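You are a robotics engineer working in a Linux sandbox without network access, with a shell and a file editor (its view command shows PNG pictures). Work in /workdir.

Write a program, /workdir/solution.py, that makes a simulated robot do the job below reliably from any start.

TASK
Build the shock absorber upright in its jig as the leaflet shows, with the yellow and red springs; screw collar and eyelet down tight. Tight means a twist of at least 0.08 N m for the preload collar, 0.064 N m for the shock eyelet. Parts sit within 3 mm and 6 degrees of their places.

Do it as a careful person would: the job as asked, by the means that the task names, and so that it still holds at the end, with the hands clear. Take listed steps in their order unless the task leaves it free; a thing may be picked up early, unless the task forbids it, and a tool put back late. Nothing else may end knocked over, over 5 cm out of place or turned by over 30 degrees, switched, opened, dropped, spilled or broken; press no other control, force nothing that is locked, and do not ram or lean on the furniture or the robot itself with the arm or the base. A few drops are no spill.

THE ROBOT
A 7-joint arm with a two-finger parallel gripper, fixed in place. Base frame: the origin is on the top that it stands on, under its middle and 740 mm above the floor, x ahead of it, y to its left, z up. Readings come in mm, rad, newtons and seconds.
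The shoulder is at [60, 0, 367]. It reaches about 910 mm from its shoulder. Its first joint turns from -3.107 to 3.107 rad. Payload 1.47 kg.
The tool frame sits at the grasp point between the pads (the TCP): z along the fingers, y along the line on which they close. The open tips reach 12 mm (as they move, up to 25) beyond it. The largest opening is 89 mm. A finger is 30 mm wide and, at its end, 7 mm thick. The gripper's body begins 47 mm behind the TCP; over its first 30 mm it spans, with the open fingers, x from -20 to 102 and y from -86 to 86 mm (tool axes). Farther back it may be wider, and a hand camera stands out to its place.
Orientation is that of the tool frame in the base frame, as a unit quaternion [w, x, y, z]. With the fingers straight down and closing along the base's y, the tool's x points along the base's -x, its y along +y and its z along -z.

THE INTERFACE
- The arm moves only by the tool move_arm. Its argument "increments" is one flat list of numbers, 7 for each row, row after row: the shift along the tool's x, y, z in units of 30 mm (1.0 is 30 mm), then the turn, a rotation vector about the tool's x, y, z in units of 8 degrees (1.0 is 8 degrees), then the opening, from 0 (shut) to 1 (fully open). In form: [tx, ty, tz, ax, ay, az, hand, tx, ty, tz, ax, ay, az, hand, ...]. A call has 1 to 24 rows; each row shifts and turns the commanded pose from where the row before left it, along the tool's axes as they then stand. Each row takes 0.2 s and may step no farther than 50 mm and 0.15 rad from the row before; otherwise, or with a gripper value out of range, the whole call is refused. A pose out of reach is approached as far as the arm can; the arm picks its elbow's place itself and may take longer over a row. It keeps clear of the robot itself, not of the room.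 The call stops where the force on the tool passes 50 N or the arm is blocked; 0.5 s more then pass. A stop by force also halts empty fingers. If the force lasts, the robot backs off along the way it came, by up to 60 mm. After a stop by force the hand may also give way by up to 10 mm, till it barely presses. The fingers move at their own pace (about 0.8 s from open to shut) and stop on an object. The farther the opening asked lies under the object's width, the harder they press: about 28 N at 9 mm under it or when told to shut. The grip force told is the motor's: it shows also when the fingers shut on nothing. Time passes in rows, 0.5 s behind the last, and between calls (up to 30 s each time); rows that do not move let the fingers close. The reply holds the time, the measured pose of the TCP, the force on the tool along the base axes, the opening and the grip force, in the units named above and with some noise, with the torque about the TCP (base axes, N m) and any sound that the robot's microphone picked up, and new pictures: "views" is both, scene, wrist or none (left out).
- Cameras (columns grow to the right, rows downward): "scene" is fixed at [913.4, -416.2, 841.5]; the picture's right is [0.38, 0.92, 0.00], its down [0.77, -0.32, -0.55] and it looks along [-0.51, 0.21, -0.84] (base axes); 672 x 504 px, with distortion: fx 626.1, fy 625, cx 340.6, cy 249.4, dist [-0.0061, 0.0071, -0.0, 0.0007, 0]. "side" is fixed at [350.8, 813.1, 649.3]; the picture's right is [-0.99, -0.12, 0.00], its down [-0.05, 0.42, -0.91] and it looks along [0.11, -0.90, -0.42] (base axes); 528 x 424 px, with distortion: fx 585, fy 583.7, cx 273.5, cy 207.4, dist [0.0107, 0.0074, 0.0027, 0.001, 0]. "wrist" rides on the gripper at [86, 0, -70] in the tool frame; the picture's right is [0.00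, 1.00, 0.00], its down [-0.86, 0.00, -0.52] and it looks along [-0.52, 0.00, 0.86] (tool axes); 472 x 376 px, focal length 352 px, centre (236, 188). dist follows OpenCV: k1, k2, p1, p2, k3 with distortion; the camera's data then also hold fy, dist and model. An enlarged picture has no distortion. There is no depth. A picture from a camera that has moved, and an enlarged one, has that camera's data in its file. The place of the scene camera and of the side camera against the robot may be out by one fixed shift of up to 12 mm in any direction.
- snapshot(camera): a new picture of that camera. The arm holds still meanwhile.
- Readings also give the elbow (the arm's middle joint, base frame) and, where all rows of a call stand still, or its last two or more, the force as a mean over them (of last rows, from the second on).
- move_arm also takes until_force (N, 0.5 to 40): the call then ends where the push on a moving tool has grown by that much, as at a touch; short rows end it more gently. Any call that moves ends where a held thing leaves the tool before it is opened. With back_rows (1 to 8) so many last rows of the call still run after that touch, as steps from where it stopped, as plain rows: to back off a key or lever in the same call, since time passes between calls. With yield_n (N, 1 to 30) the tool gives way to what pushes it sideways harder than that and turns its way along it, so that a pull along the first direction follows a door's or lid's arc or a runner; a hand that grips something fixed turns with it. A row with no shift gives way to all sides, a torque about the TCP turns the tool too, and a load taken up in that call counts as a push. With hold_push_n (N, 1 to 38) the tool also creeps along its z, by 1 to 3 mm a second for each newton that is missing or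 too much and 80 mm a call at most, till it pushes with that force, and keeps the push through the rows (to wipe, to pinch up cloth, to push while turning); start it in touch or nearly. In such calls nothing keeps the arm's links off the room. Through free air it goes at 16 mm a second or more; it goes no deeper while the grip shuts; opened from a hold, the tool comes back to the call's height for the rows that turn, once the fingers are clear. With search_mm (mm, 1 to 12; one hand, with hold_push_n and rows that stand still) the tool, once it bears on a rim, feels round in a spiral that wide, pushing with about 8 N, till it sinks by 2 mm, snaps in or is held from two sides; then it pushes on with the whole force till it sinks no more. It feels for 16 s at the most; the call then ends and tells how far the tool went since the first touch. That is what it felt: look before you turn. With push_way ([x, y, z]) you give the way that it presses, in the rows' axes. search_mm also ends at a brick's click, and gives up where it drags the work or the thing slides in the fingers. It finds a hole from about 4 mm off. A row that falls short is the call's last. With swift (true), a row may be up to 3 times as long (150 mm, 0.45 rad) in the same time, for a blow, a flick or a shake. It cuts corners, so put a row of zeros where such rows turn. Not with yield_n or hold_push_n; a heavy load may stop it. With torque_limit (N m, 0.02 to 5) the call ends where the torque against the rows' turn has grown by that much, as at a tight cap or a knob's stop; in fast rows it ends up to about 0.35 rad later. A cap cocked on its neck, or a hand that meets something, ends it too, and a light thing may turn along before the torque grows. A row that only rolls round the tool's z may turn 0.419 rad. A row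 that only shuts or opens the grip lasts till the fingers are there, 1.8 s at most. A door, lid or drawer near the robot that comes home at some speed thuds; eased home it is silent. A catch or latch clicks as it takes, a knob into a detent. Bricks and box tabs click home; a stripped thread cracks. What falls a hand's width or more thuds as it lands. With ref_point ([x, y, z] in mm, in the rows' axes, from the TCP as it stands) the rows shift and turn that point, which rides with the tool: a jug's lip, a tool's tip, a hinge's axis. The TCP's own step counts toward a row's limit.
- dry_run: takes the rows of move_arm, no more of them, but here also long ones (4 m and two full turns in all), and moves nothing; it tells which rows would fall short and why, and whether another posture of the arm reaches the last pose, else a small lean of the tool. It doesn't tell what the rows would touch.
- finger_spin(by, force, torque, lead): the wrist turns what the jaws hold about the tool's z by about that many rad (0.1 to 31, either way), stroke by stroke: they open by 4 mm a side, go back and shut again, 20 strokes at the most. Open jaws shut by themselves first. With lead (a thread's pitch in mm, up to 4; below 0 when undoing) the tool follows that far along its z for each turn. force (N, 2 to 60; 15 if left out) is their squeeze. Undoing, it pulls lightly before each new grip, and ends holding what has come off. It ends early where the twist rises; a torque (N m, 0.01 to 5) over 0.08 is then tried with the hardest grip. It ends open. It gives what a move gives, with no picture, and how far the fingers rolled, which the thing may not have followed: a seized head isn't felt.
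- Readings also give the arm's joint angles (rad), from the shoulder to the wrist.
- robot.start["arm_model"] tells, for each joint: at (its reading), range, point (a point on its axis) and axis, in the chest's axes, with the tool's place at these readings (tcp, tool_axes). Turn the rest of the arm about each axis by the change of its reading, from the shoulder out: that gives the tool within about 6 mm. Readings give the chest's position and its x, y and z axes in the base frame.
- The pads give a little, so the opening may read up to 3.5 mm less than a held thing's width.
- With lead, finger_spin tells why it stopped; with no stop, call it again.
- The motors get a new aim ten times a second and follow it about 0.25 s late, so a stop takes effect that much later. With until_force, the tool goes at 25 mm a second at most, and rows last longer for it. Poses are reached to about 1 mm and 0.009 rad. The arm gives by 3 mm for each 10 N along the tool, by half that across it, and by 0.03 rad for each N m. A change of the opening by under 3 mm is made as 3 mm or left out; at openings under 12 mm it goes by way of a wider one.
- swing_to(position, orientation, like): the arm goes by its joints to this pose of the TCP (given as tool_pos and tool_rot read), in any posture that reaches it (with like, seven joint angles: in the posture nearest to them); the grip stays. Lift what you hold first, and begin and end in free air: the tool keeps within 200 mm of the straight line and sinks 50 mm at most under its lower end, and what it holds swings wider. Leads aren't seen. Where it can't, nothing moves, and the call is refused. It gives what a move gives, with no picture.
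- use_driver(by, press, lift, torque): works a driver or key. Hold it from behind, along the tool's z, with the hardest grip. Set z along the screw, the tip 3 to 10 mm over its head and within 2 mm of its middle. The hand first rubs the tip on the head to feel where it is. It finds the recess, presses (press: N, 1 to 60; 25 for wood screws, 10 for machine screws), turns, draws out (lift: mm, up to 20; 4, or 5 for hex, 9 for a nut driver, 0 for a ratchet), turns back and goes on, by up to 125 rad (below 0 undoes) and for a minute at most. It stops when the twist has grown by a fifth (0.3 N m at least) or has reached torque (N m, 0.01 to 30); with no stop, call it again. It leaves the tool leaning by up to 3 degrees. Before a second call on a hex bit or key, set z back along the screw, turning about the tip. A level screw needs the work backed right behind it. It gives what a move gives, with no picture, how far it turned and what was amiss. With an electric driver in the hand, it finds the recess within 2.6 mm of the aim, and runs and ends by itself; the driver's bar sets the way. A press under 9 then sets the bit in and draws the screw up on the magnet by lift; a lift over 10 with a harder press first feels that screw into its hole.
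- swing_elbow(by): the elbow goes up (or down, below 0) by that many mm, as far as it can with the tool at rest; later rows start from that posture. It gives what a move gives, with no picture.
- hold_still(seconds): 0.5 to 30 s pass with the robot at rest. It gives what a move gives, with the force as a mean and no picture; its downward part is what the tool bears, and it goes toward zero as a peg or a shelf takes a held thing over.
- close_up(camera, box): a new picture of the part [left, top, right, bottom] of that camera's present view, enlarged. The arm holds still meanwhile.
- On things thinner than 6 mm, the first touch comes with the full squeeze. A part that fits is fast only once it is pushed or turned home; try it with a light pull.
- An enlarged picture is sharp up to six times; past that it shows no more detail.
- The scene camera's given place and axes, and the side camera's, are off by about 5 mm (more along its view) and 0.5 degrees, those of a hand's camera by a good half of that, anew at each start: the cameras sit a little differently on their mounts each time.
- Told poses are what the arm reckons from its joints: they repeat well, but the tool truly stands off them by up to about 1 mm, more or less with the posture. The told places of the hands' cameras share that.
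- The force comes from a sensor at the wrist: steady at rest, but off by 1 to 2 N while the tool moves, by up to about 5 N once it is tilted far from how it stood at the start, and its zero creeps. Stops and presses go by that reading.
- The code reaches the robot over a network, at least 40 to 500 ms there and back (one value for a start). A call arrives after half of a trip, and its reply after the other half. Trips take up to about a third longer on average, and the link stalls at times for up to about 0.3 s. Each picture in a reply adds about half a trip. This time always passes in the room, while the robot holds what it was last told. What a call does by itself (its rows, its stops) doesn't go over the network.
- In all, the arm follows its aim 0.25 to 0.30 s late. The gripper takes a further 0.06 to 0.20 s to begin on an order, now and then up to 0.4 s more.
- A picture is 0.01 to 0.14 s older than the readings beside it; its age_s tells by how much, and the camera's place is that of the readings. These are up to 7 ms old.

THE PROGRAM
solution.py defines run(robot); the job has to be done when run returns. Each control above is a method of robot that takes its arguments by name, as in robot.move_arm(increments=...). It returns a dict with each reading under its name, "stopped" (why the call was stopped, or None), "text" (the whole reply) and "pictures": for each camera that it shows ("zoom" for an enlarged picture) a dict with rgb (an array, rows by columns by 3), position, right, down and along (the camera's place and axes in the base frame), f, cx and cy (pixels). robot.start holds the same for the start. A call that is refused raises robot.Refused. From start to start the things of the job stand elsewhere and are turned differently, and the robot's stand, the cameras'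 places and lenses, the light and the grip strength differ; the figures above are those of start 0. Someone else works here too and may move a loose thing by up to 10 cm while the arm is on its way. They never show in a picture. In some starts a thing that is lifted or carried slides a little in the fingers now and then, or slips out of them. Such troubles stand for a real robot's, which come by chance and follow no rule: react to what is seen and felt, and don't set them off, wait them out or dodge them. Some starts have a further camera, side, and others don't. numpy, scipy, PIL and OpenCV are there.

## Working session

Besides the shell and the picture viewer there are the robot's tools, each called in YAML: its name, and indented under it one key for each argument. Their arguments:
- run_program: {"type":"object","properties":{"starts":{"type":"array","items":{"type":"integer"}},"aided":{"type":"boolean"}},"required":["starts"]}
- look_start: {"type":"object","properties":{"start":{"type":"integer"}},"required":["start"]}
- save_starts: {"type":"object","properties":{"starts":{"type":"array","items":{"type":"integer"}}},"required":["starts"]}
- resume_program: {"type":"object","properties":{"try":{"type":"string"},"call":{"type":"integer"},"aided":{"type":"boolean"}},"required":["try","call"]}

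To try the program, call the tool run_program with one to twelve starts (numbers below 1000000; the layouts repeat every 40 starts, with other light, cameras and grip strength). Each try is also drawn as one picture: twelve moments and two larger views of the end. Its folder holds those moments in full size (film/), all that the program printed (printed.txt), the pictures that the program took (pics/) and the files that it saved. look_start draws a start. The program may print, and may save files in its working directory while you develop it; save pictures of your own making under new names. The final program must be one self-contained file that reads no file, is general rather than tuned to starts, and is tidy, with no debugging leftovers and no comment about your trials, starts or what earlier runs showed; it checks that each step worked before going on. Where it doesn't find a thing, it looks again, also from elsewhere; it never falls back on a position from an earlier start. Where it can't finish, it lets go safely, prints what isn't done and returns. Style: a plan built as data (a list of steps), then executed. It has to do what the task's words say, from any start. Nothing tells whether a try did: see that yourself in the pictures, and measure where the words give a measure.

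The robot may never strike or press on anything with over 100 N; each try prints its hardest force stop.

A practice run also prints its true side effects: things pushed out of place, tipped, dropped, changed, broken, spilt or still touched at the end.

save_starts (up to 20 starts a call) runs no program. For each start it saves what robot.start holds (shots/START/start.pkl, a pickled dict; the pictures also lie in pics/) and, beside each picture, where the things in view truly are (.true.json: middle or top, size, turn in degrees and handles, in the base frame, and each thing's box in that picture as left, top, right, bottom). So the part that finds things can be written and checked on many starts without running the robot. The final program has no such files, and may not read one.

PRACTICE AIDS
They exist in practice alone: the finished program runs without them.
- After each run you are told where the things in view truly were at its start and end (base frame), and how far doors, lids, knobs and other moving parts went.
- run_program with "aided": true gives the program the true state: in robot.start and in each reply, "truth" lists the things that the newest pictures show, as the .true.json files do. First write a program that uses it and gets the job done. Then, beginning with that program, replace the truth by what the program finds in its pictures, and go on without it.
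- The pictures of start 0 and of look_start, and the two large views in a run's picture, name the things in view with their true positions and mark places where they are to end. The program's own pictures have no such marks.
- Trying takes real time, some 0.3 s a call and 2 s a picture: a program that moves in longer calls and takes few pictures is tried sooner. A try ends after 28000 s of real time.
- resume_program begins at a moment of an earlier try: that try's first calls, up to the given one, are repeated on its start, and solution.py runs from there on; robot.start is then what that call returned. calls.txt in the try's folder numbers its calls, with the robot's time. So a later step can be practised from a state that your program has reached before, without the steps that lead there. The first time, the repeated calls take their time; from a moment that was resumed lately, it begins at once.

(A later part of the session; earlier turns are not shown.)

```bash
cd /workdir && cat src/10_geometry.py src/25_models.py; cat dev/hooks.py dev/drops.py; cat tmp/fliptest.py tmp/ref.py
```

```text
import contextlib
import copy
import functools
import itertools
import operator
from dataclasses import dataclass, replace

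import cv2
import numpy as np
from scipy import ndimage
from scipy.spatial import cKDTree
from scipy.spatial.transform import Rotation

# Units: millimetres, radians, newtons. A pose is a 4 x 4 matrix in the base frame.
X, Y, Z = np.eye(3)
DEG = np.pi / 180
BOARD_TOP = 8.0
FULL_OPENING = 89.0


class Trouble(Exception):
    """A step did not go as it should."""


# ---------------------------------------------------------------- geometry

def norm(v):
    return np.linalg.norm(v, axis=-1)


def unit(v):
    v = np.asarray(v, float)
    return v / np.maximum(norm(v), 1e-12)[..., None]


def heading(angle):
    return np.stack([np.cos(angle), np.sin(angle), np.zeros_like(angle)], -1)


def wrap(angle, period=2 * np.pi):
    return (angle + period / 2) % period - period / 2


def pose(position=(0, 0, 0), rotation=np.eye(3)):
    out = np.eye(4)
    out[:3, :3], out[:3, 3] = rotation, position
    return out


def shift(v):
    return pose(v)


def raised_by(T, height):
    return shift(height * Z) @ T


def turn(rotvec, about=(0, 0, 0)):
    rotation = cv2.Rodrigues(np.asarray(rotvec, float))[0]
    return pose(about - rotation @ about, rotation)


def frame(position, z, x=X):
    """The pose whose z axis is z and whose x axis is as near to x as can be."""
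    z = unit(z)
    if norm(np.cross(z, x)) < 1e-6:
        x = np.roll(x, 1)
    y = unit(np.cross(z, x))
    return pose(position, np.column_stack([np.cross(y, z), y, z]))


def inverse(T):
    return pose(-T[:3, :3].T @ T[:3, 3], T[:3, :3].T)


def moved(T, points):
    return np.asarray(points, float) @ T[:3, :3].T + T[:3, 3]


def rotvec_of(T):
    return Rotation.from_matrix(T[..., :3, :3]).as_rotvec()


def angle_between(a, b):
    return np.arccos(np.clip(np.sum(unit(a) * unit(b), -1), -1, 1))


def yaw_of(T):
    return np.arctan2(T[1, 0], T[0, 0])


def gap(A, B):
    """Distance and angle between two poses."""
    return norm(A[:3, 3] - B[:3, 3]), norm(rotvec_of(inverse(A) @ B))


def halfway(A, B):
    return shift((B - A)[:3, 3] / 2) @ A @ turn(rotvec_of(inverse(A) @ B) / 2)


def between(A, B, step, step_angle):
    """Evenly spaced poses on the straight way from A (left out) to B."""
    distance, angle = gap(A, B)
    count = int(max(1, np.ceil(distance / step), np.ceil(angle / step_angle)))
    rotvec = rotvec_of(inverse(A) @ B)
    return [shift((B - A)[:3, 3] * k / count) @ A @ turn(rotvec * k / count) for k in range(1, count + 1)]


# ---------------------------------------------------------------- the things of the job
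# Each part has its origin in its middle and its z axis up as it stands in the finished shock.

EYE = frame([0, 0, 8], Y)
SHAPES = {
    "jig": Shape(Tube(50, (-23, -6), fillet=3), Box((-20.4, 20.4), (-16.9, 16.9), (-8, 20)),
                 marks=loop_edges(rectangle(10, 6.5, 20), 1.2), spacing=2.5),
    "body": Shape(Tube(2.55, (20, 87)), Tube(8.7, (10, 25.5), fillet=1), Tube(11.9, (-60, 17.2), fillet=1.9),
                  Tube(15.4, (-67.2, -55.5), fillet=1.2), Box((-7.5, 7.5), (-4.2, 4.2), (-82, -62)),
                  Box((-3.5, 3.5), (-3.9, 3.9), (-88, -78)), spacing=2),
    "collar": Shape(Tube(14.25, (-6.2, 6.4), bore=12.5, fillet=0.4), Tube(20.6, (-6.5, 2.1), bore=13.3)),
    "yellow spring": Spring(35, 5, "yellow"),
    "coupler": Shape(Tube(14.15, (-6.8, 6.8), bore=12.5, fillet=0.4), Tube(18.9, (-3.5, 3.5), bore=13.3)),
    "red spring": Spring(70, 8, "red"),
    "green spring": Spring(70, 8, "green"),
    "cup": Shape(Tube(8.85, (-6.7, 6.6), bore=3.65, fillet=0.4), Tube(14, (-7, 0), bore=5),
                 Tube(18.9, (-2.3, 4), bore=6, fillet=0.8)),
    "eyelet": Shape(Tube(6.35, (-18.5, -1.5), bore=2.9), Tube(10.5, (-4.3, 4.3), fillet=0.4, place=EYE),
                    marks=joined(loop_edges(moved(EYE, Tube.spokes(4.8, 1.2) * 4.8 + Z * z), 2) for z in (4.9, -4.9)),
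                    spacing=1.2),
    "board": Shape(Box((-280, 280), (-150, 150), (0, BOARD_TOP)), spacing=12),
    "leaflet": Shape(Box((-210, 210), (0, 4), (0, 297), turn([-27 * DEG, 0, 0])), spacing=12),
    "fittings": Shape(*[Box((x - 6, x + 6), (-76 + side * 12.5, -76 + side * 21), (BOARD_TOP, 24))
                        for x in (-174, -223) for side in (1, -1)],
                      *[Tube(3.5, (BOARD_TOP, 20), place=shift([x, -85, 0])) for x in (120, 200)],
                      Box((192, 208), (-93, -77), (BOARD_TOP, 11))),
    "back wall": Shape(Box((-900, 1500), (490, 700), (0, 2000)), Tube(40, (0, 230), place=shift([-545, 455, 0])),
                       Tube(50, (0, 180), place=shift([530, 440, 0]))),
    "end wall": Shape(Box((-800, -590), (-600, 700), (0, 2000))),
    "table": Shape(Box((-2000, 2000), (-2000, 2000), (-200, 0))),
    "stand": Shape(Box((-137, 137), (-127, 227), (62, 107)), Tube(115, (0, 70), place=shift([0, 50, 0])),
                   Tube(68, (100, 430), place=shift([60, 0, 0])), Tube(40, (100, 1200), place=shift([-100, 175, 0]))),
}


def tip_reach(opening):
    """How far the fingertips stand out beyond the TCP."""
    return np.sqrt(55 ** 2 - (opening / 2 - 9) ** 2) - 29.4


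@functools.lru_cache(64)
def fingers(opening):
    inner, tip = opening / 2, tip_reach(opening)
    solids = []
    for side in (1, -1):
        solids += [Box((-15.3, 15.3), (side * inner, side * (inner + 7)), (tip - 39, tip)),
                   Box((-9, 9), (side * (inner + 7), side * (inner + 13)), (tip - 42, tip - 7)),
                   Box((-14, 14), (side * (inner + 1), side * (inner + 17)), (tip - 56, tip - 39))]
    return Shape(*solids)


@functools.lru_cache(64)
def hand_points(opening):
    """Points all over the hand (tool frame), each with the room that it needs."""
    links = []
    for side in (1, -1):
        knuckle = (0, side * (opening / 2 + 9), tip_reach(opening) - 47)
        elbow = (0, side * (46 + 0.39 * opening), np.interp(opening, [0, 45, 89], [-45, -52, -65]))
        links += [bar(knuckle, elbow, 16, 14, X), bar(elbow, (0, side * 40, -88), 16, 14, X),
                  bar(knuckle, (0, side * (14 + 0.27 * opening), -50), 13, 28, X)]
    housing = Shape(*links, Box((-28, 28), (-51, 51), (-85, -46)), Box((-30, 30), (-51, 51), (-125, -85)),
                    Box((-37, 37), (-47, 47), (-162, -125)), Tube(42, (-200, -160)),
                    Box((-56, -30), (-17, 17), (-122, -79)), bar((35, 0, -120), (84, 0, -94), 12, 12, Y),
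                    bar((100.5, 0, -96), (86.5, 0, -69), 27, 34, Y))
    tips, rest = fingers(opening).surface(4.5), housing.surface(7)
    rest = rest[housing.distance(rest) > -1]
    return np.vstack([tips, rest]), np.r_[np.zeros(len(tips)), np.full(len(rest), 1.5)]


import signal as _signal, threading as _threading, os as _os
def _watchdog(seconds):
    t=_threading.Timer(seconds,lambda:_os._exit(3)); t.daemon=True; t.start()
import pickle, time, traceback
_L=open('log.txt','w'); _t0=time.time(); _S={'n':0,'clock':0,'truth':{},'tag':''}
def log(*a):
    _L.write('%6.1f '%_S['clock']+' '.join(str(np.round(x,2).tolist()) if isinstance(x,(np.ndarray,np.floating,float)) else str(x) for x in a)+'\n'); _L.flush()
NAMES={'shock jig':'jig','shock body':'body','preload collar':'collar','short spring':'yellow spring','spring coupler':'coupler','long red spring':'red spring','spring cup':'cup','shock eyelet':'eyelet','long green spring':'green spring','shock kit board':'board','shock leaflet':'leaflet'}
class Spy:
    def __init__(s,robot):
        s.r=robot; s.Refused=robot.Refused; s.start=robot.start; s.calls=0; s.see(robot.start)
    def see(s,o):
        if 'clock' in o: _S['clock']=o['clock']
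        t=o.get('truth')
        if t:
            for x in (t['things'] if isinstance(t,dict) else t): _S['truth'][NAMES.get(x['name'],x['name'])]=x
    def __getattr__(s,name):
        f=getattr(s.r,name)
        def call(**kw):
            try: o=f(**kw)
            except s.Refused as e:
                log('   REFUSED',name,str(e)[:100],np.array(kw.get('like',0))); raise
            s.calls+=1; s.see(o)
            if name=='swing_to' and np.abs(np.array(o['joint angles'])-kw['like']).max()>0.35: log(' MISS',np.array(kw['like']),np.array(o['joint angles']))
            if name=='dry_run':
                if o.get('would fall short'): log('   dry',str(o['would fall short'])[:200])
            elif 'tool_pos' in o:
                log('   #%d'%s.calls,name[:5],len(kw.get('increments',[]))//7,{k:v for k,v in kw.items() if k not in('increments','position','orientation','like')} or '',o['tool_pos'],'F',o.get('mean force') or o['contact_force'],'T',o['wrist_torque'],'w',o['grip_width'],'q',np.array(o['joint angles']),(o['stopped'] or '')[:110],o.get('sound',''),o.get('sounds',''))
            return o
        return call
_vinit=View.__init__
def _view(self,picture,lens,tool=None,hand=()):
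    opening=round(2*(hand[0][0].solids[0].place[1,3]-3.5)) if hand else 0
    _vinit(self,picture,lens,tool,hand); _S['n']+=1; self.number=_S['n']
    d={k:v for k,v in picture.items() if k!='rgb'}; d.update(jpg=cv2.imencode('.png',self.rgb[:,:,::-1])[1],tool=tool,opening=opening,load=(_NAME[id(hand[1][0])],hand[1][1]) if len(hand)>1 else None,error=lens.error.copy(),gain=lens.gain.copy(),truth=dict(_S['truth']),tag=_S['tag'],number=_S['n'])
    with open('views.pkl','ab') as f: pickle.dump(d,f)
    log('   view',_S['n'],_S['tag'])
View.__init__=_view
def _p(T):
    return '%s ax%s yaw%.1f'%(np.round(T[:3,3],1).tolist(),np.round(T[:3,2],3).tolist(),np.degrees(yaw_of(T)))
def _tr(n):
    t=_S['truth'].get(n); return '' if not t else ' TRUE %s tilt%s yaw%s'%(t['centre'],t.get('tilt'),t.get('yaw'))
_NAME={id(v):k for k,v in SHAPES.items()}; _D={'depth':0}
def _wrap(owner,name,after=None):
    f=getattr(owner,name) if owner else globals()[name]
    def g(*a,**k):
        if owner:
            old=_S['tag']; _S['tag']=name+':'+str(a[1] if len(a)>1 and isinstance(a[1],str) else ''); log('>>',_S['tag'])
        t0=time.process_time()
        if not owner: _D['depth']+=1
        try: r=f(*a,**k)
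        except Trouble as e: log('!!',name,e); raise
        except Exception: log('!! CRASH',traceback.format_exc()); raise
        finally:
            if owner: _S['tag']=old
            else: _D['depth']-=1
        if after and _D['depth']==0: after(r,a,k,time.process_time()-t0)
        return r
    if owner: setattr(owner,name,g)
    else: globals()[name]=g
def _rec(kind,shape,score,T,views,guess=None):
    with open('fits.pkl','ab') as f: pickle.dump(dict(kind=kind,name=shape,score=score,T=T,guess=guess,views=[v.number for v in views],hand=any(v.tool is not None and np.allclose(v.tool,np.eye(4)) for v in views),tag=_S['tag'],clock=_S['clock']),f)
def _fit(r,a,k,t):
    n=_NAME.get(id(a[0]),'?'); log(' fit',n,'%.2f'%r[0],_p(r[1]),'d',(r[1]-a[1])[:3,3],'r',np.degrees(rotvec_of(r[1]@inverse(a[1]))),_tr(n)); _rec('fit',n,r[0],r[1],a[2],a[1])
def _recog(r,a,k,t):
    log(' rec',a[0],'%.2f'%r[0],_p(r[1]),'%.1fs'%t,_tr(a[0])); _rec('rec',a[0],r[0],r[1],a[2][:3])
_wrap(None,'fit',_fit); _wrap(None,'best_fit',lambda r,a,k,t: (log(' best',_NAME.get(id(a[0])),'%.2f'%r[0],_p(r[1]),'%.1fs'%t),_rec('best',_NAME.get(id(a[0])),r[0],r[1],a[2]))); _wrap(None,'recognise',_recog)
for _n in ('check_stack','measure_jig','find_bench','calibrate_camera','survey','search','confirm'): _wrap(Scout,_n)
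for _n in ('assemble','pick','put_on','tighten','measure_base','measure_in_hand','set_down','recover'):
    if hasattr(Worker,_n): _wrap(Worker,_n)
_wrap(Arm,'make_room',lambda r,a,k,t: log(' made room',r))
for _n in ('ways_to_grip','ways_to_turn'): _wrap(Planner,_n,lambda r,a,k,t: log(' options',len(r),'%.1fs'%t))
def _se(self,name,_f=World.seating_error):
    r=_f(self,name)
    if r[0]<30 and _S.get('se')!=r: _S['se']=r; log(' seating',name,'beside %.1f above %.1f lean %.1f'%(r[0],r[1],np.degrees(r[2])))
    return r
World.seating_error=_se
def _tw(self,axis,_f=Worker.twist):
    r=_f(self,axis); log(' twist %.3f'%r); return r
Worker.twist=_tw
def _en(self,options,make_room=True,_f=Arm.enter):
    r=_f(self,options,make_room)
    if len(r.path)>1: log(' entered cost %.2f'%r.cost,'of',len(options),'last',_p(r.path[-1]),'x',r.path[-1][:3,0],[(round(d.cost,2),round(np.degrees(np.arctan2(-d.tool[2,0],-d.tool[2,2])))) if isinstance(d,Grip) else d for d in (r.detail if isinstance(r.detail,tuple) else ()) if not isinstance(d,np.ndarray)])
    return r
Arm.enter=_en
_lg=Worker.let_go
def _letgo(self,opening):
    n=self.arm.load[0]; _lg(self,opening); log(' letgo',n,_p(self.world.poses[n]),'height %.1f'%(inverse(self.world.seat(n))@self.world.poses[n])[2,3])
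Worker.let_go=_letgo
_run=run
def run(robot):
    _watchdog(3300)
    try: _run(Spy(robot))
    except Exception:
        log(traceback.format_exc()); print('CRASH',traceback.format_exc()[-600:])
    log('END real %.0f cpu %.0f'%(time.time()-_t0,time.process_time()))
_DR={}; _rng=None
def _release(arm,poses):
    name=arm.load[0]; rows=np.array(arm.rows(poses)).reshape(-1,7); rows[-3:,6]=min(1,(arm.width+9)/89)
    reply=arm.robot.move_arm(increments=[float(x) for x in rows.ravel()]); arm.aim=poses[-1]; arm.note(reply)
    log('!! INJECTED drop',name,arm.tool[:3,3])
    arm.opening=arm.width+2
    load=arm.load; arm.load=None; arm.go(arm.aim,arm.aim,arm.aim); arm.set_opening(0); arm.load=load; arm.check_load()
_swing=Arm.swing
def _sw(self,posture):
    if self.load and _S['tag'].startswith('put_on') and _DR.get(self.load[0])=='swing':
        way=self.kinematics.forward(np.linspace(self.joints,posture,9)[1:])[0]
        if norm((way[0]-way[-1])[:2,3])>40:
            _DR.pop(self.load[0])
            poses=[T for A,B in zip((self.aim,*way),way) for T in between(A,B,35,0.14)][:24]
            _release(self,poses[:int(_rng.integers(3,len(poses)+1))])
    return _swing(self,posture)
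Arm.swing=_sw
_mb=Worker.measure_base
def _mb2(self,name):
    _mb(self,name)
    if _DR.get(name) in ('above','swing'):
        _DR.pop(name); _release(self.arm,[shift([*_rng.normal(0,5,2),0])@self.arm.aim]*3)
Worker.measure_base=_mb2
_po=Worker.put_on
def _po2(self,name):
    if _DR.get(name)=='invert':
        _DR.pop(name); arm=self.arm; opts=[]
        for spot,b in itertools.product(self.planner.free_spots(name),range(0,360,20)):
            tool=frame(spot+125*Z,-Z,heading(b*DEG))@turn(84*DEG*Y)
            if tool[2,0]>0: tool=frame(spot+125*Z,-Z,heading(b*DEG))@turn(-84*DEG*Y)
            if arm.room_at([tool])[0]>6: opts.append(Option(0,[tool]))
        arm.enter(opts); _release(arm,[arm.aim]*3)
    _po(self,name)
Worker.put_on=_po2
def run(robot):
    global _rng
    _watchdog(4500)
    _rng=np.random.default_rng(int(np.asarray(robot.start['pictures']['scene']['rgb']).sum()))
    for n in _rng.permutation(list(SEATS))[:4]:
        n=str(n); _DR[n]='invert' if n in('collar','cup') and _rng.random()<0.4 else 'above' if _rng.random()<0.25 else 'swing'
    print(dict(_DR))
    try: _run(Spy(robot))
    except Exception:
        log(traceback.format_exc()); print('CRASH',traceback.format_exc()[-600:])
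    log('END real %.0f cpu %.0f'%(time.time()-_t0,time.process_time()))
import sys; sys.path.insert(0,'.')
from off import *
from tools import lp,truth
import types
NAMES={'shock jig':'jig','shock body':'body','preload collar':'collar','short spring':'yellow spring','spring coupler':'coupler','long red spring':'red spring','spring cup':'cup','shock eyelet':'eyelet','long green spring':'green spring','shock kit board':'board','shock leaflet':'leaflet'}
def make(s):
    T={NAMES.get(k,k):v for k,v in truth(s).items()}
    w=Worker(types.SimpleNamespace(start=lp('shots/%d/start.pkl'%s))); P=w.world.poses
    B=board_of(T); w.world.place_board(B); P.update(jig=B@JIG_HOME,leaflet=B@shift([0,215,0]))
    for n in LOOSE:
        if n in T: P[n]=pose(T[n]['centre'])
    P['eyelet']=frame(P['eyelet'][:3,3],X,Y) if 'eyelet' in P else pose([0,0,-100])
    P['body']=w.world.seat('body'); w.world.stack.append('body')
    return w
lean=lambda g: round(np.degrees(np.arctan2(-g.tool[2,0],-g.tool[2,2])))
if __name__=='__main__':
  for s in range(int(sys.argv[1]),12,2):
    w=make(s); P=w.world.poses; line='%2d'%s
    for n in ('collar','cup'):
        if n not in P: continue
        t0=time.time(); keep=P[n]; p=P[n][:3,3]
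        P[n]=frame([p[0],p[1],14.5],-Z)
        r=w.planner.ways_to_grip(n,w.planner.ways_to_seat); line+=' | %s seat %d'%(n,len(r))
        r=w.planner.ways_to_grip(n,w.planner.ways_to_set_down); line+=' down %d'%len(r)
        if r:
            g=r[0].detail[0]; ih=inverse(r[0].path[-1])@P[n]
            o=w.arm.rank(w.planner.ways_to_set_down(n,ih,g.width))[0]; Q=o.path[-1]@ih
            line+=' lean %d amiss %.0f'%(lean(g),np.degrees(angle_between(Q[:3,2],Z)))
            P[n]=frame(Q[:3,3],Q[:3,2]*[1,1,0])
            r=w.planner.ways_to_grip(n,w.planner.ways_to_seat); line+=' edge %d'%len(r)
            if r: line+=' lean %d c%.1f'%(lean(r[0].detail[0]),r[0].cost)
        P[n]=keep; line+=' %.0fs'%(time.time()-t0)
    print(line,flush=True)
import re,glob,numpy as np
n=0;rows=[]
for r in sorted(glob.glob('runs/03[345789]_*')):
    try: L=open(r+'/log.txt').read().split('\n')
    except: continue
    last=None;tag=''
    for i,l in enumerate(L):
        m=re.search(r' q (\[.*?\])',l)
        if m: last=np.array(eval(m.group(1))); n+=' swing ' in l
        if '>> ' in l and 'measure_in' not in l: tag=l.split('>> ')[1]
        if 'REFUSED swing_to' in l:
            like=np.array(eval(l[l.rindex('['):])); nxt=None
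            for k in L[i+1:i+4]:
                m=re.search(r' q (\[.*?\])',k)
                if m: nxt=('swing' if ' swing ' in k else 'rows',np.array(eval(m.group(1)))); break
            rows.append((r[5:],tag,last,like,nxt,l.split('swing_to')[1][:40]))
print(n,'swings',len(rows),'refused')
for r,tag,last,like,nxt,why in rows:
    print(r,tag[:16],'from',last.round(1).tolist(),'d',(like-last).round(1).tolist(),nxt and (nxt[0],round(float(np.abs(nxt[1]-like).max()),1),'q3 %.1f'%nxt[1][2]),why[:12] if 'no way' not in why else '')
```

```bash
cd /workdir && cp -r src tmp/src_039 && python3 tmp/ref.py; ls runs | tail -14; cat lg.sh
```

```text
11522 swings 48 refused
033_start12 put_on:eyelet from [1.4, 0.5, -0.9, 2.4, -2.3, -0.6, 1.8] d [0.6, -0.4, -0.1, 0.4, 0.5, 1.3, -0.7] ('rows', 0.2, 'q3 -0.7') 
033_start14 put_on:eyelet from [0.2, 0.5, 0.7, 1.8, 0.1, 1.6, -2.5] d [0.6, 0.0, -0.7, -0.2, -0.7, 0.1, 1.8] ('rows', 0.1, 'q3 0.1') 
033_start15 put_on:eyelet from [0.5, -0.1, 0.9, 2.8, 2.0, -0.8, -0.5] d [-0.3, -0.5, -0.8, 0.1, -1.9, 1.6, 1.8] ('rows', 0.6, 'q3 0.7') 
033_start17 put_on:eyelet from [-0.7, 0.2, -0.2, 2.5, -2.1, -1.0, 0.6] d [0.1, -0.7, 0.4, 0.4, 2.2, 1.5, -2.0] ('rows', 0.8, 'q3 -0.5') 
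033_start18 put_on:eyelet from [0.6, 0.2, 0.2, 2.5, 2.2, -1.1, -0.5] d [-0.5, -0.8, -0.3, 0.4, -2.3, 1.6, 2.0] ('rows', 0.7, 'q3 0.6') 
033_start2 put_on:eyelet from [-1.0, -0.3, 0.6, 2.5, 2.8, -0.9, -2.7] d [0.2, -0.2, -0.7, 0.3, -2.0, 1.8, 1.1] ('rows', 2.0, 'q3 -1.2') 
033_start2 put_on:eyelet from [1.2, -1.4, -0.9, 2.3, 2.3, -1.3, -2.9] d [-0.8, -0.2, 0.0, 0.8, -1.1, 0.8, 0.3] ('rows', 0.3, 'q3 -0.9') 
033_start2 put_on:eyelet from [0.6, -1.8, -0.9, 3.0, 1.3, -0.8, -2.8] d [-0.3, 1.1, 0.1, -0.6, -1.7, 1.7, 1.4] ('rows', 0.6, 'q3 -0.4') 
033_start5 put_on:red sprin from [0.2, 0.3, -0.2, 2.5, -2.5, -1.0, 0.2] d [0.2, -0.3, 0.1, 0.0, 1.0, 1.3, 0.9] ('rows', 0.0, 'q3 -0.1') 
034_start21 put_on:red sprin from [0.1, -0.6, 0.1, 2.6, 2.9, -0.7, -2.1] d [-0.2, -0.2, -0.2, 0.3, -2.1, 1.6, 0.9] ('rows', 1.7, 'q3 -1.0') 
034_start21 put_on:eyelet from [0.8, -0.1, -0.6, 2.6, -3.0, -0.6, 2.6] d [-0.2, 0.3, 0.3, -0.2, 1.0, 1.0, -1.6] ('rows', 0.8, 'q3 -1.2') 
034_start24 put_on:red sprin from [0.4, 0.2, -0.1, 2.6, -2.6, -0.9, 0.4] d [0.1, -0.1, 0.1, -0.1, 1.0, 1.2, 0.9] ('rows', 0.1, 'q3 0.0') 
034_start28 put_on:eyelet from [1.1, 0.2, -0.5, 2.6, -2.7, -0.3, 2.4] d [-0.2, 0.2, 0.2, -0.4, 0.6, 0.8, -1.0] ('rows', 0.7, 'q3 -1.0') 
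034_start29 put_on:cup from [0.5, 0.5, -0.2, 2.3, -2.7, -0.9, 0.2] d [-0.2, -0.1, 0.1, -0.1, 1.2, 1.2, 1.1] ('rows', 0.1, 'q3 0.0') 
035_start0 put_on:eyelet from [-0.3, -0.1, -0.2, 2.6, -0.3, -0.3, 0.2] d [-0.0, 0.0, -0.1, -0.4, 0.4, 1.1, 0.7] ('rows', 0.1, 'q3 -0.1') 
035_start10 confirm:coupler from [0.1, 1.1, -0.0, 0.9, 0.0, 1.2, -2.5] d [-0.2, 0.1, 0.0, -0.0, 0.4, -0.1, 1.8] ('rows', 0.1, 'q3 -0.1') 
035_start34 put_on:collar from [-0.1, -0.4, -0.3, 2.6, -2.5, -0.8, 1.4] d [0.8, -0.4, 0.0, 0.1, 2.1, 1.9, -2.1] ('rows', 2.1, 'q3 1.0') 
035_start34 put_on:collar from [-1.0, -0.7, 1.0, 2.4, -2.5, -1.0, 1.4] d [0.4, 0.2, -0.3, -0.0, 1.0, 0.7, -1.3] ('rows', 0.6, 'q3 0.5') 
035_start34 put_on:collar from [-0.4, -0.4, 0.5, 2.2, -2.1, -0.2, 0.7] d [0.1, 0.1, -0.2, 0.1, 1.6, 0.7, -1.8] ('rows', 2.0, 'q3 1.4') 
035_start34 put_on:collar from [-2.0, -0.8, 1.4, 1.7, -2.2, -1.0, 0.9] d [0.7, 0.3, -0.5, 0.2, 0.9, 0.7, -1.1] ('rows', 0.7, 'q3 0.9') 
035_start34 put_on:collar from [-1.2, -0.4, 0.9, 1.8, -2.0, -0.2, 0.4] d [0.6, 0.2, -0.5, 0.3, 1.6, 0.7, -1.7] ('rows', 2.2, 'q3 1.2') 
035_start34 put_on:collar from [-1.6, -0.6, 0.9, 1.6, -1.5, -0.4, 0.0] d [0.5, 0.2, -0.3, 0.2, 0.7, 0.8, -0.8] ('rows', 0.2, 'q3 0.5') 
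035_start35 set_down: from [-0.1, 0.3, 0.8, 2.4, 2.5, -1.0, 0.1] d [-0.2, -0.3, -0.3, 0.2, -1.2, 1.3, -0.7] ('rows', 0.2, 'q3 0.6') 
037_start1 put_on:red sprin from [0.2, -0.2, -0.1, 2.5, -3.0, -0.7, 1.9] d [0.1, -0.1, 0.3, 0.2, 2.2, 1.6, -2.7] ('rows', 2.0, 'q3 1.5') 
037_start51 put_on:red sprin from [-0.1, -0.5, -0.0, 2.9, -2.0, -0.3, 1.3] d [0.3, 0.5, 0.0, -0.8, 1.4, 1.5, 0.7] ('rows', 0.3, 'q3 0.3') 
037_start56 set_down: from [0.1, 1.1, -0.4, 1.2, 1.3, 1.6, -2.3] d [-0.0, 0.5, 0.4, -1.2, -1.0, 0.4, 0.9] ('rows', 0.7, 'q3 -0.7') 
037_start56 set_down: from [0.3, 1.2, -0.7, 0.7, 0.8, 1.9, -1.7] d [-0.0, 0.1, 0.4, -0.4, -0.7, 0.1, 0.4] ('rows', 0.5, 'q3 -0.8') 
038_start37 confirm:coupler from [-1.6, -0.3, -0.2, 2.6, 0.2, 1.4, -0.8] d [0.5, -0.4, 0.1, 0.3, 0.0, 0.1, -0.2] ('rows', 0.3, 'q3 0.3') 
038_start37 confirm:coupler from [-1.6, -0.3, -0.2, 2.6, 0.2, 1.4, -0.8] d [0.5, -0.4, 0.1, 0.3, 0.0, 0.1, -0.2] ('rows', 0.3, 'q3 0.3') 
038_start37 confirm:coupler from [-1.4, -0.8, 0.3, 2.9, 0.4, 1.6, -1.2] d [1.1, 0.1, -0.1, -0.0, 0.1, -0.2, 0.1] ('rows', 0.5, 'q3 0.7') 
038_start37 confirm:coupler from [-1.6, -0.3, -0.2, 2.6, 0.2, 1.4, -0.8] d [0.5, -0.4, 0.1, 0.3, -0.0, 0.1, -0.2] ('rows', 0.3, 'q3 0.3') 
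038_start37 confirm:coupler from [-0.4, -0.0, 0.3, 2.5, 2.7, -1.0, -1.6] d [0.3, -0.5, -0.0, 0.4, -1.8, 1.4, 0.8] ('rows', 1.5, 'q3 -1.1') 
038_start37 confirm:coupler from [-1.6, -0.3, -0.2, 2.6, 0.2, 1.4, -0.8] d [0.5, -0.4, 0.1, 0.3, -0.0, 0.1, -0.2] ('rows', 0.3, 'q3 0.3') 
038_start37 confirm:coupler from [-1.4, -0.8, 0.3, 2.9, 0.4, 1.6, -1.2] d [1.1, 0.1, -0.1, -0.0, 0.1, -0.2, 0.1] ('rows', 0.5, 'q3 0.7') 
038_start37 confirm:coupler from [-1.6, -0.3, -0.2, 2.6, 0.2, 1.4, -0.8] d [0.5, -0.3, 0.1, 0.2, -0.0, 0.1, -0.3] ('rows', 0.2, 'q3 0.2') 
038_start37 confirm:coupler from [-0.3, -0.0, 0.2, 2.5, 2.7, -1.0, -1.6] d [0.6, -0.2, -0.1, 0.1, -2.7, 1.4, 1.6] ('rows', 0.9, 'q3 1.0') 
039_start51 put_on:eyelet from [0.5, 0.0, 0.0, 2.3, 1.7, -0.4, -1.4] d [-0.2, -0.1, -0.3, -0.1, -1.6, 1.2, 2.2] ('rows', 0.3, 'q3 0.0') 
039_start55 put_on:eyelet from [0.6, -0.1, 0.9, 2.8, 2.0, -0.8, -0.5] d [-0.0, -0.6, -1.2, 0.2, -2.1, 1.4, 0.5] ('rows', 0.6, 'q3 0.2') 
039_start56 pick:collar from [0.2, 1.0, 0.1, 1.2, 0.6, 1.1, -1.9] d [0.3, 0.5, -0.2, -1.1, -0.9, 0.9, 0.4] ('rows', 0.6, 'q3 -0.3') 
039_start56 put_on:eyelet from [-0.5, -0.3, 0.8, 2.3, 3.0, -1.0, -2.9] d [0.5, -0.2, -0.8, 0.4, -2.2, 2.0, 1.3] ('rows', 2.2, 'q3 -1.1') 
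039_start56 put_on:eyelet from [2.0, -1.5, -1.0, 2.3, 2.1, -1.2, -3.0] d [-0.3, 0.8, 0.2, -0.3, -0.9, 0.9, 0.6] ('rows', 0.5, 'q3 -0.9') 
039_start56 put_on:eyelet from [2.1, -1.0, -0.9, 2.0, 1.3, -0.7, -2.8] d [-0.7, 1.1, 0.2, -0.2, -1.0, 1.5, 1.1] ('rows', 0.2, 'q3 -0.5') 
039_start58 put_on:eyelet from [0.6, 0.0, 0.2, 2.4, 2.3, -1.2, -0.7] d [-0.6, -0.7, -0.4, 0.3, -2.0, 2.0, 1.9] ('rows', 0.3, 'q3 0.1') 
039_start61 put_on:red sprin from [-1.4, -0.0, 1.0, 2.0, 3.0, -1.4, 0.2] d [0.6, -0.5, -0.7, 0.6, -2.1, 2.2, 1.8] ('rows', 2.0, 'q3 -1.2') 
039_start61 put_on:red sprin from [0.7, -0.5, -0.8, 2.2, 2.2, -0.3, 0.2] d [-0.6, 0.1, 0.5, 0.2, -0.6, 0.8, 0.5] ('rows', 1.2, 'q3 -1.0') 
039_start61 put_on:red sprin from [1.3, -1.1, -1.0, 2.2, 1.8, -0.5, -0.1] d [-0.3, 0.1, -0.3, 0.3, -1.0, 0.9, -0.8] ('rows', 1.0, 'q3 -1.0') 
039_start61 put_on:eyelet from [1.7, -0.7, -1.0, 2.6, 2.4, -1.0, 0.8] d [0.1, 0.6, -0.2, -0.2, -1.3, 1.3, 0.9] ('rows', 1.2, 'q3 -1.5') 
039_start61 put_on:eyelet from [2.4, -1.0, -1.4, 2.0, 2.0, -0.7, 0.4] d [-0.4, 0.6, 0.2, -0.1, -0.9, 1.0, 0.7] ('rows', 0.0, 'q3 -1.2') 
038_start1
038_start37
039_start10
039_start36
039_start50
039_start51
039_start55
039_start56
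039_start57
039_start58
039_start61
039_start62
039_start63
039_start64
#!/bin/bash
# lg.sh run [from] [to]: the log without the raw calls
sed -n "/${2:-.}/,/${3:-END}/p" runs/$1/log.txt | grep -v -E "^ *[0-9.]+ +(${HIDE:-#|view|dry|twist})" | grep -v -E '>> (measure_in_hand|confirm|ways_to|measure_base)' | sed -e 's/ax\[/[/; s/, /,/g; s/^ *//; s/  */ /g' | cut -c1-${W:-170}
```

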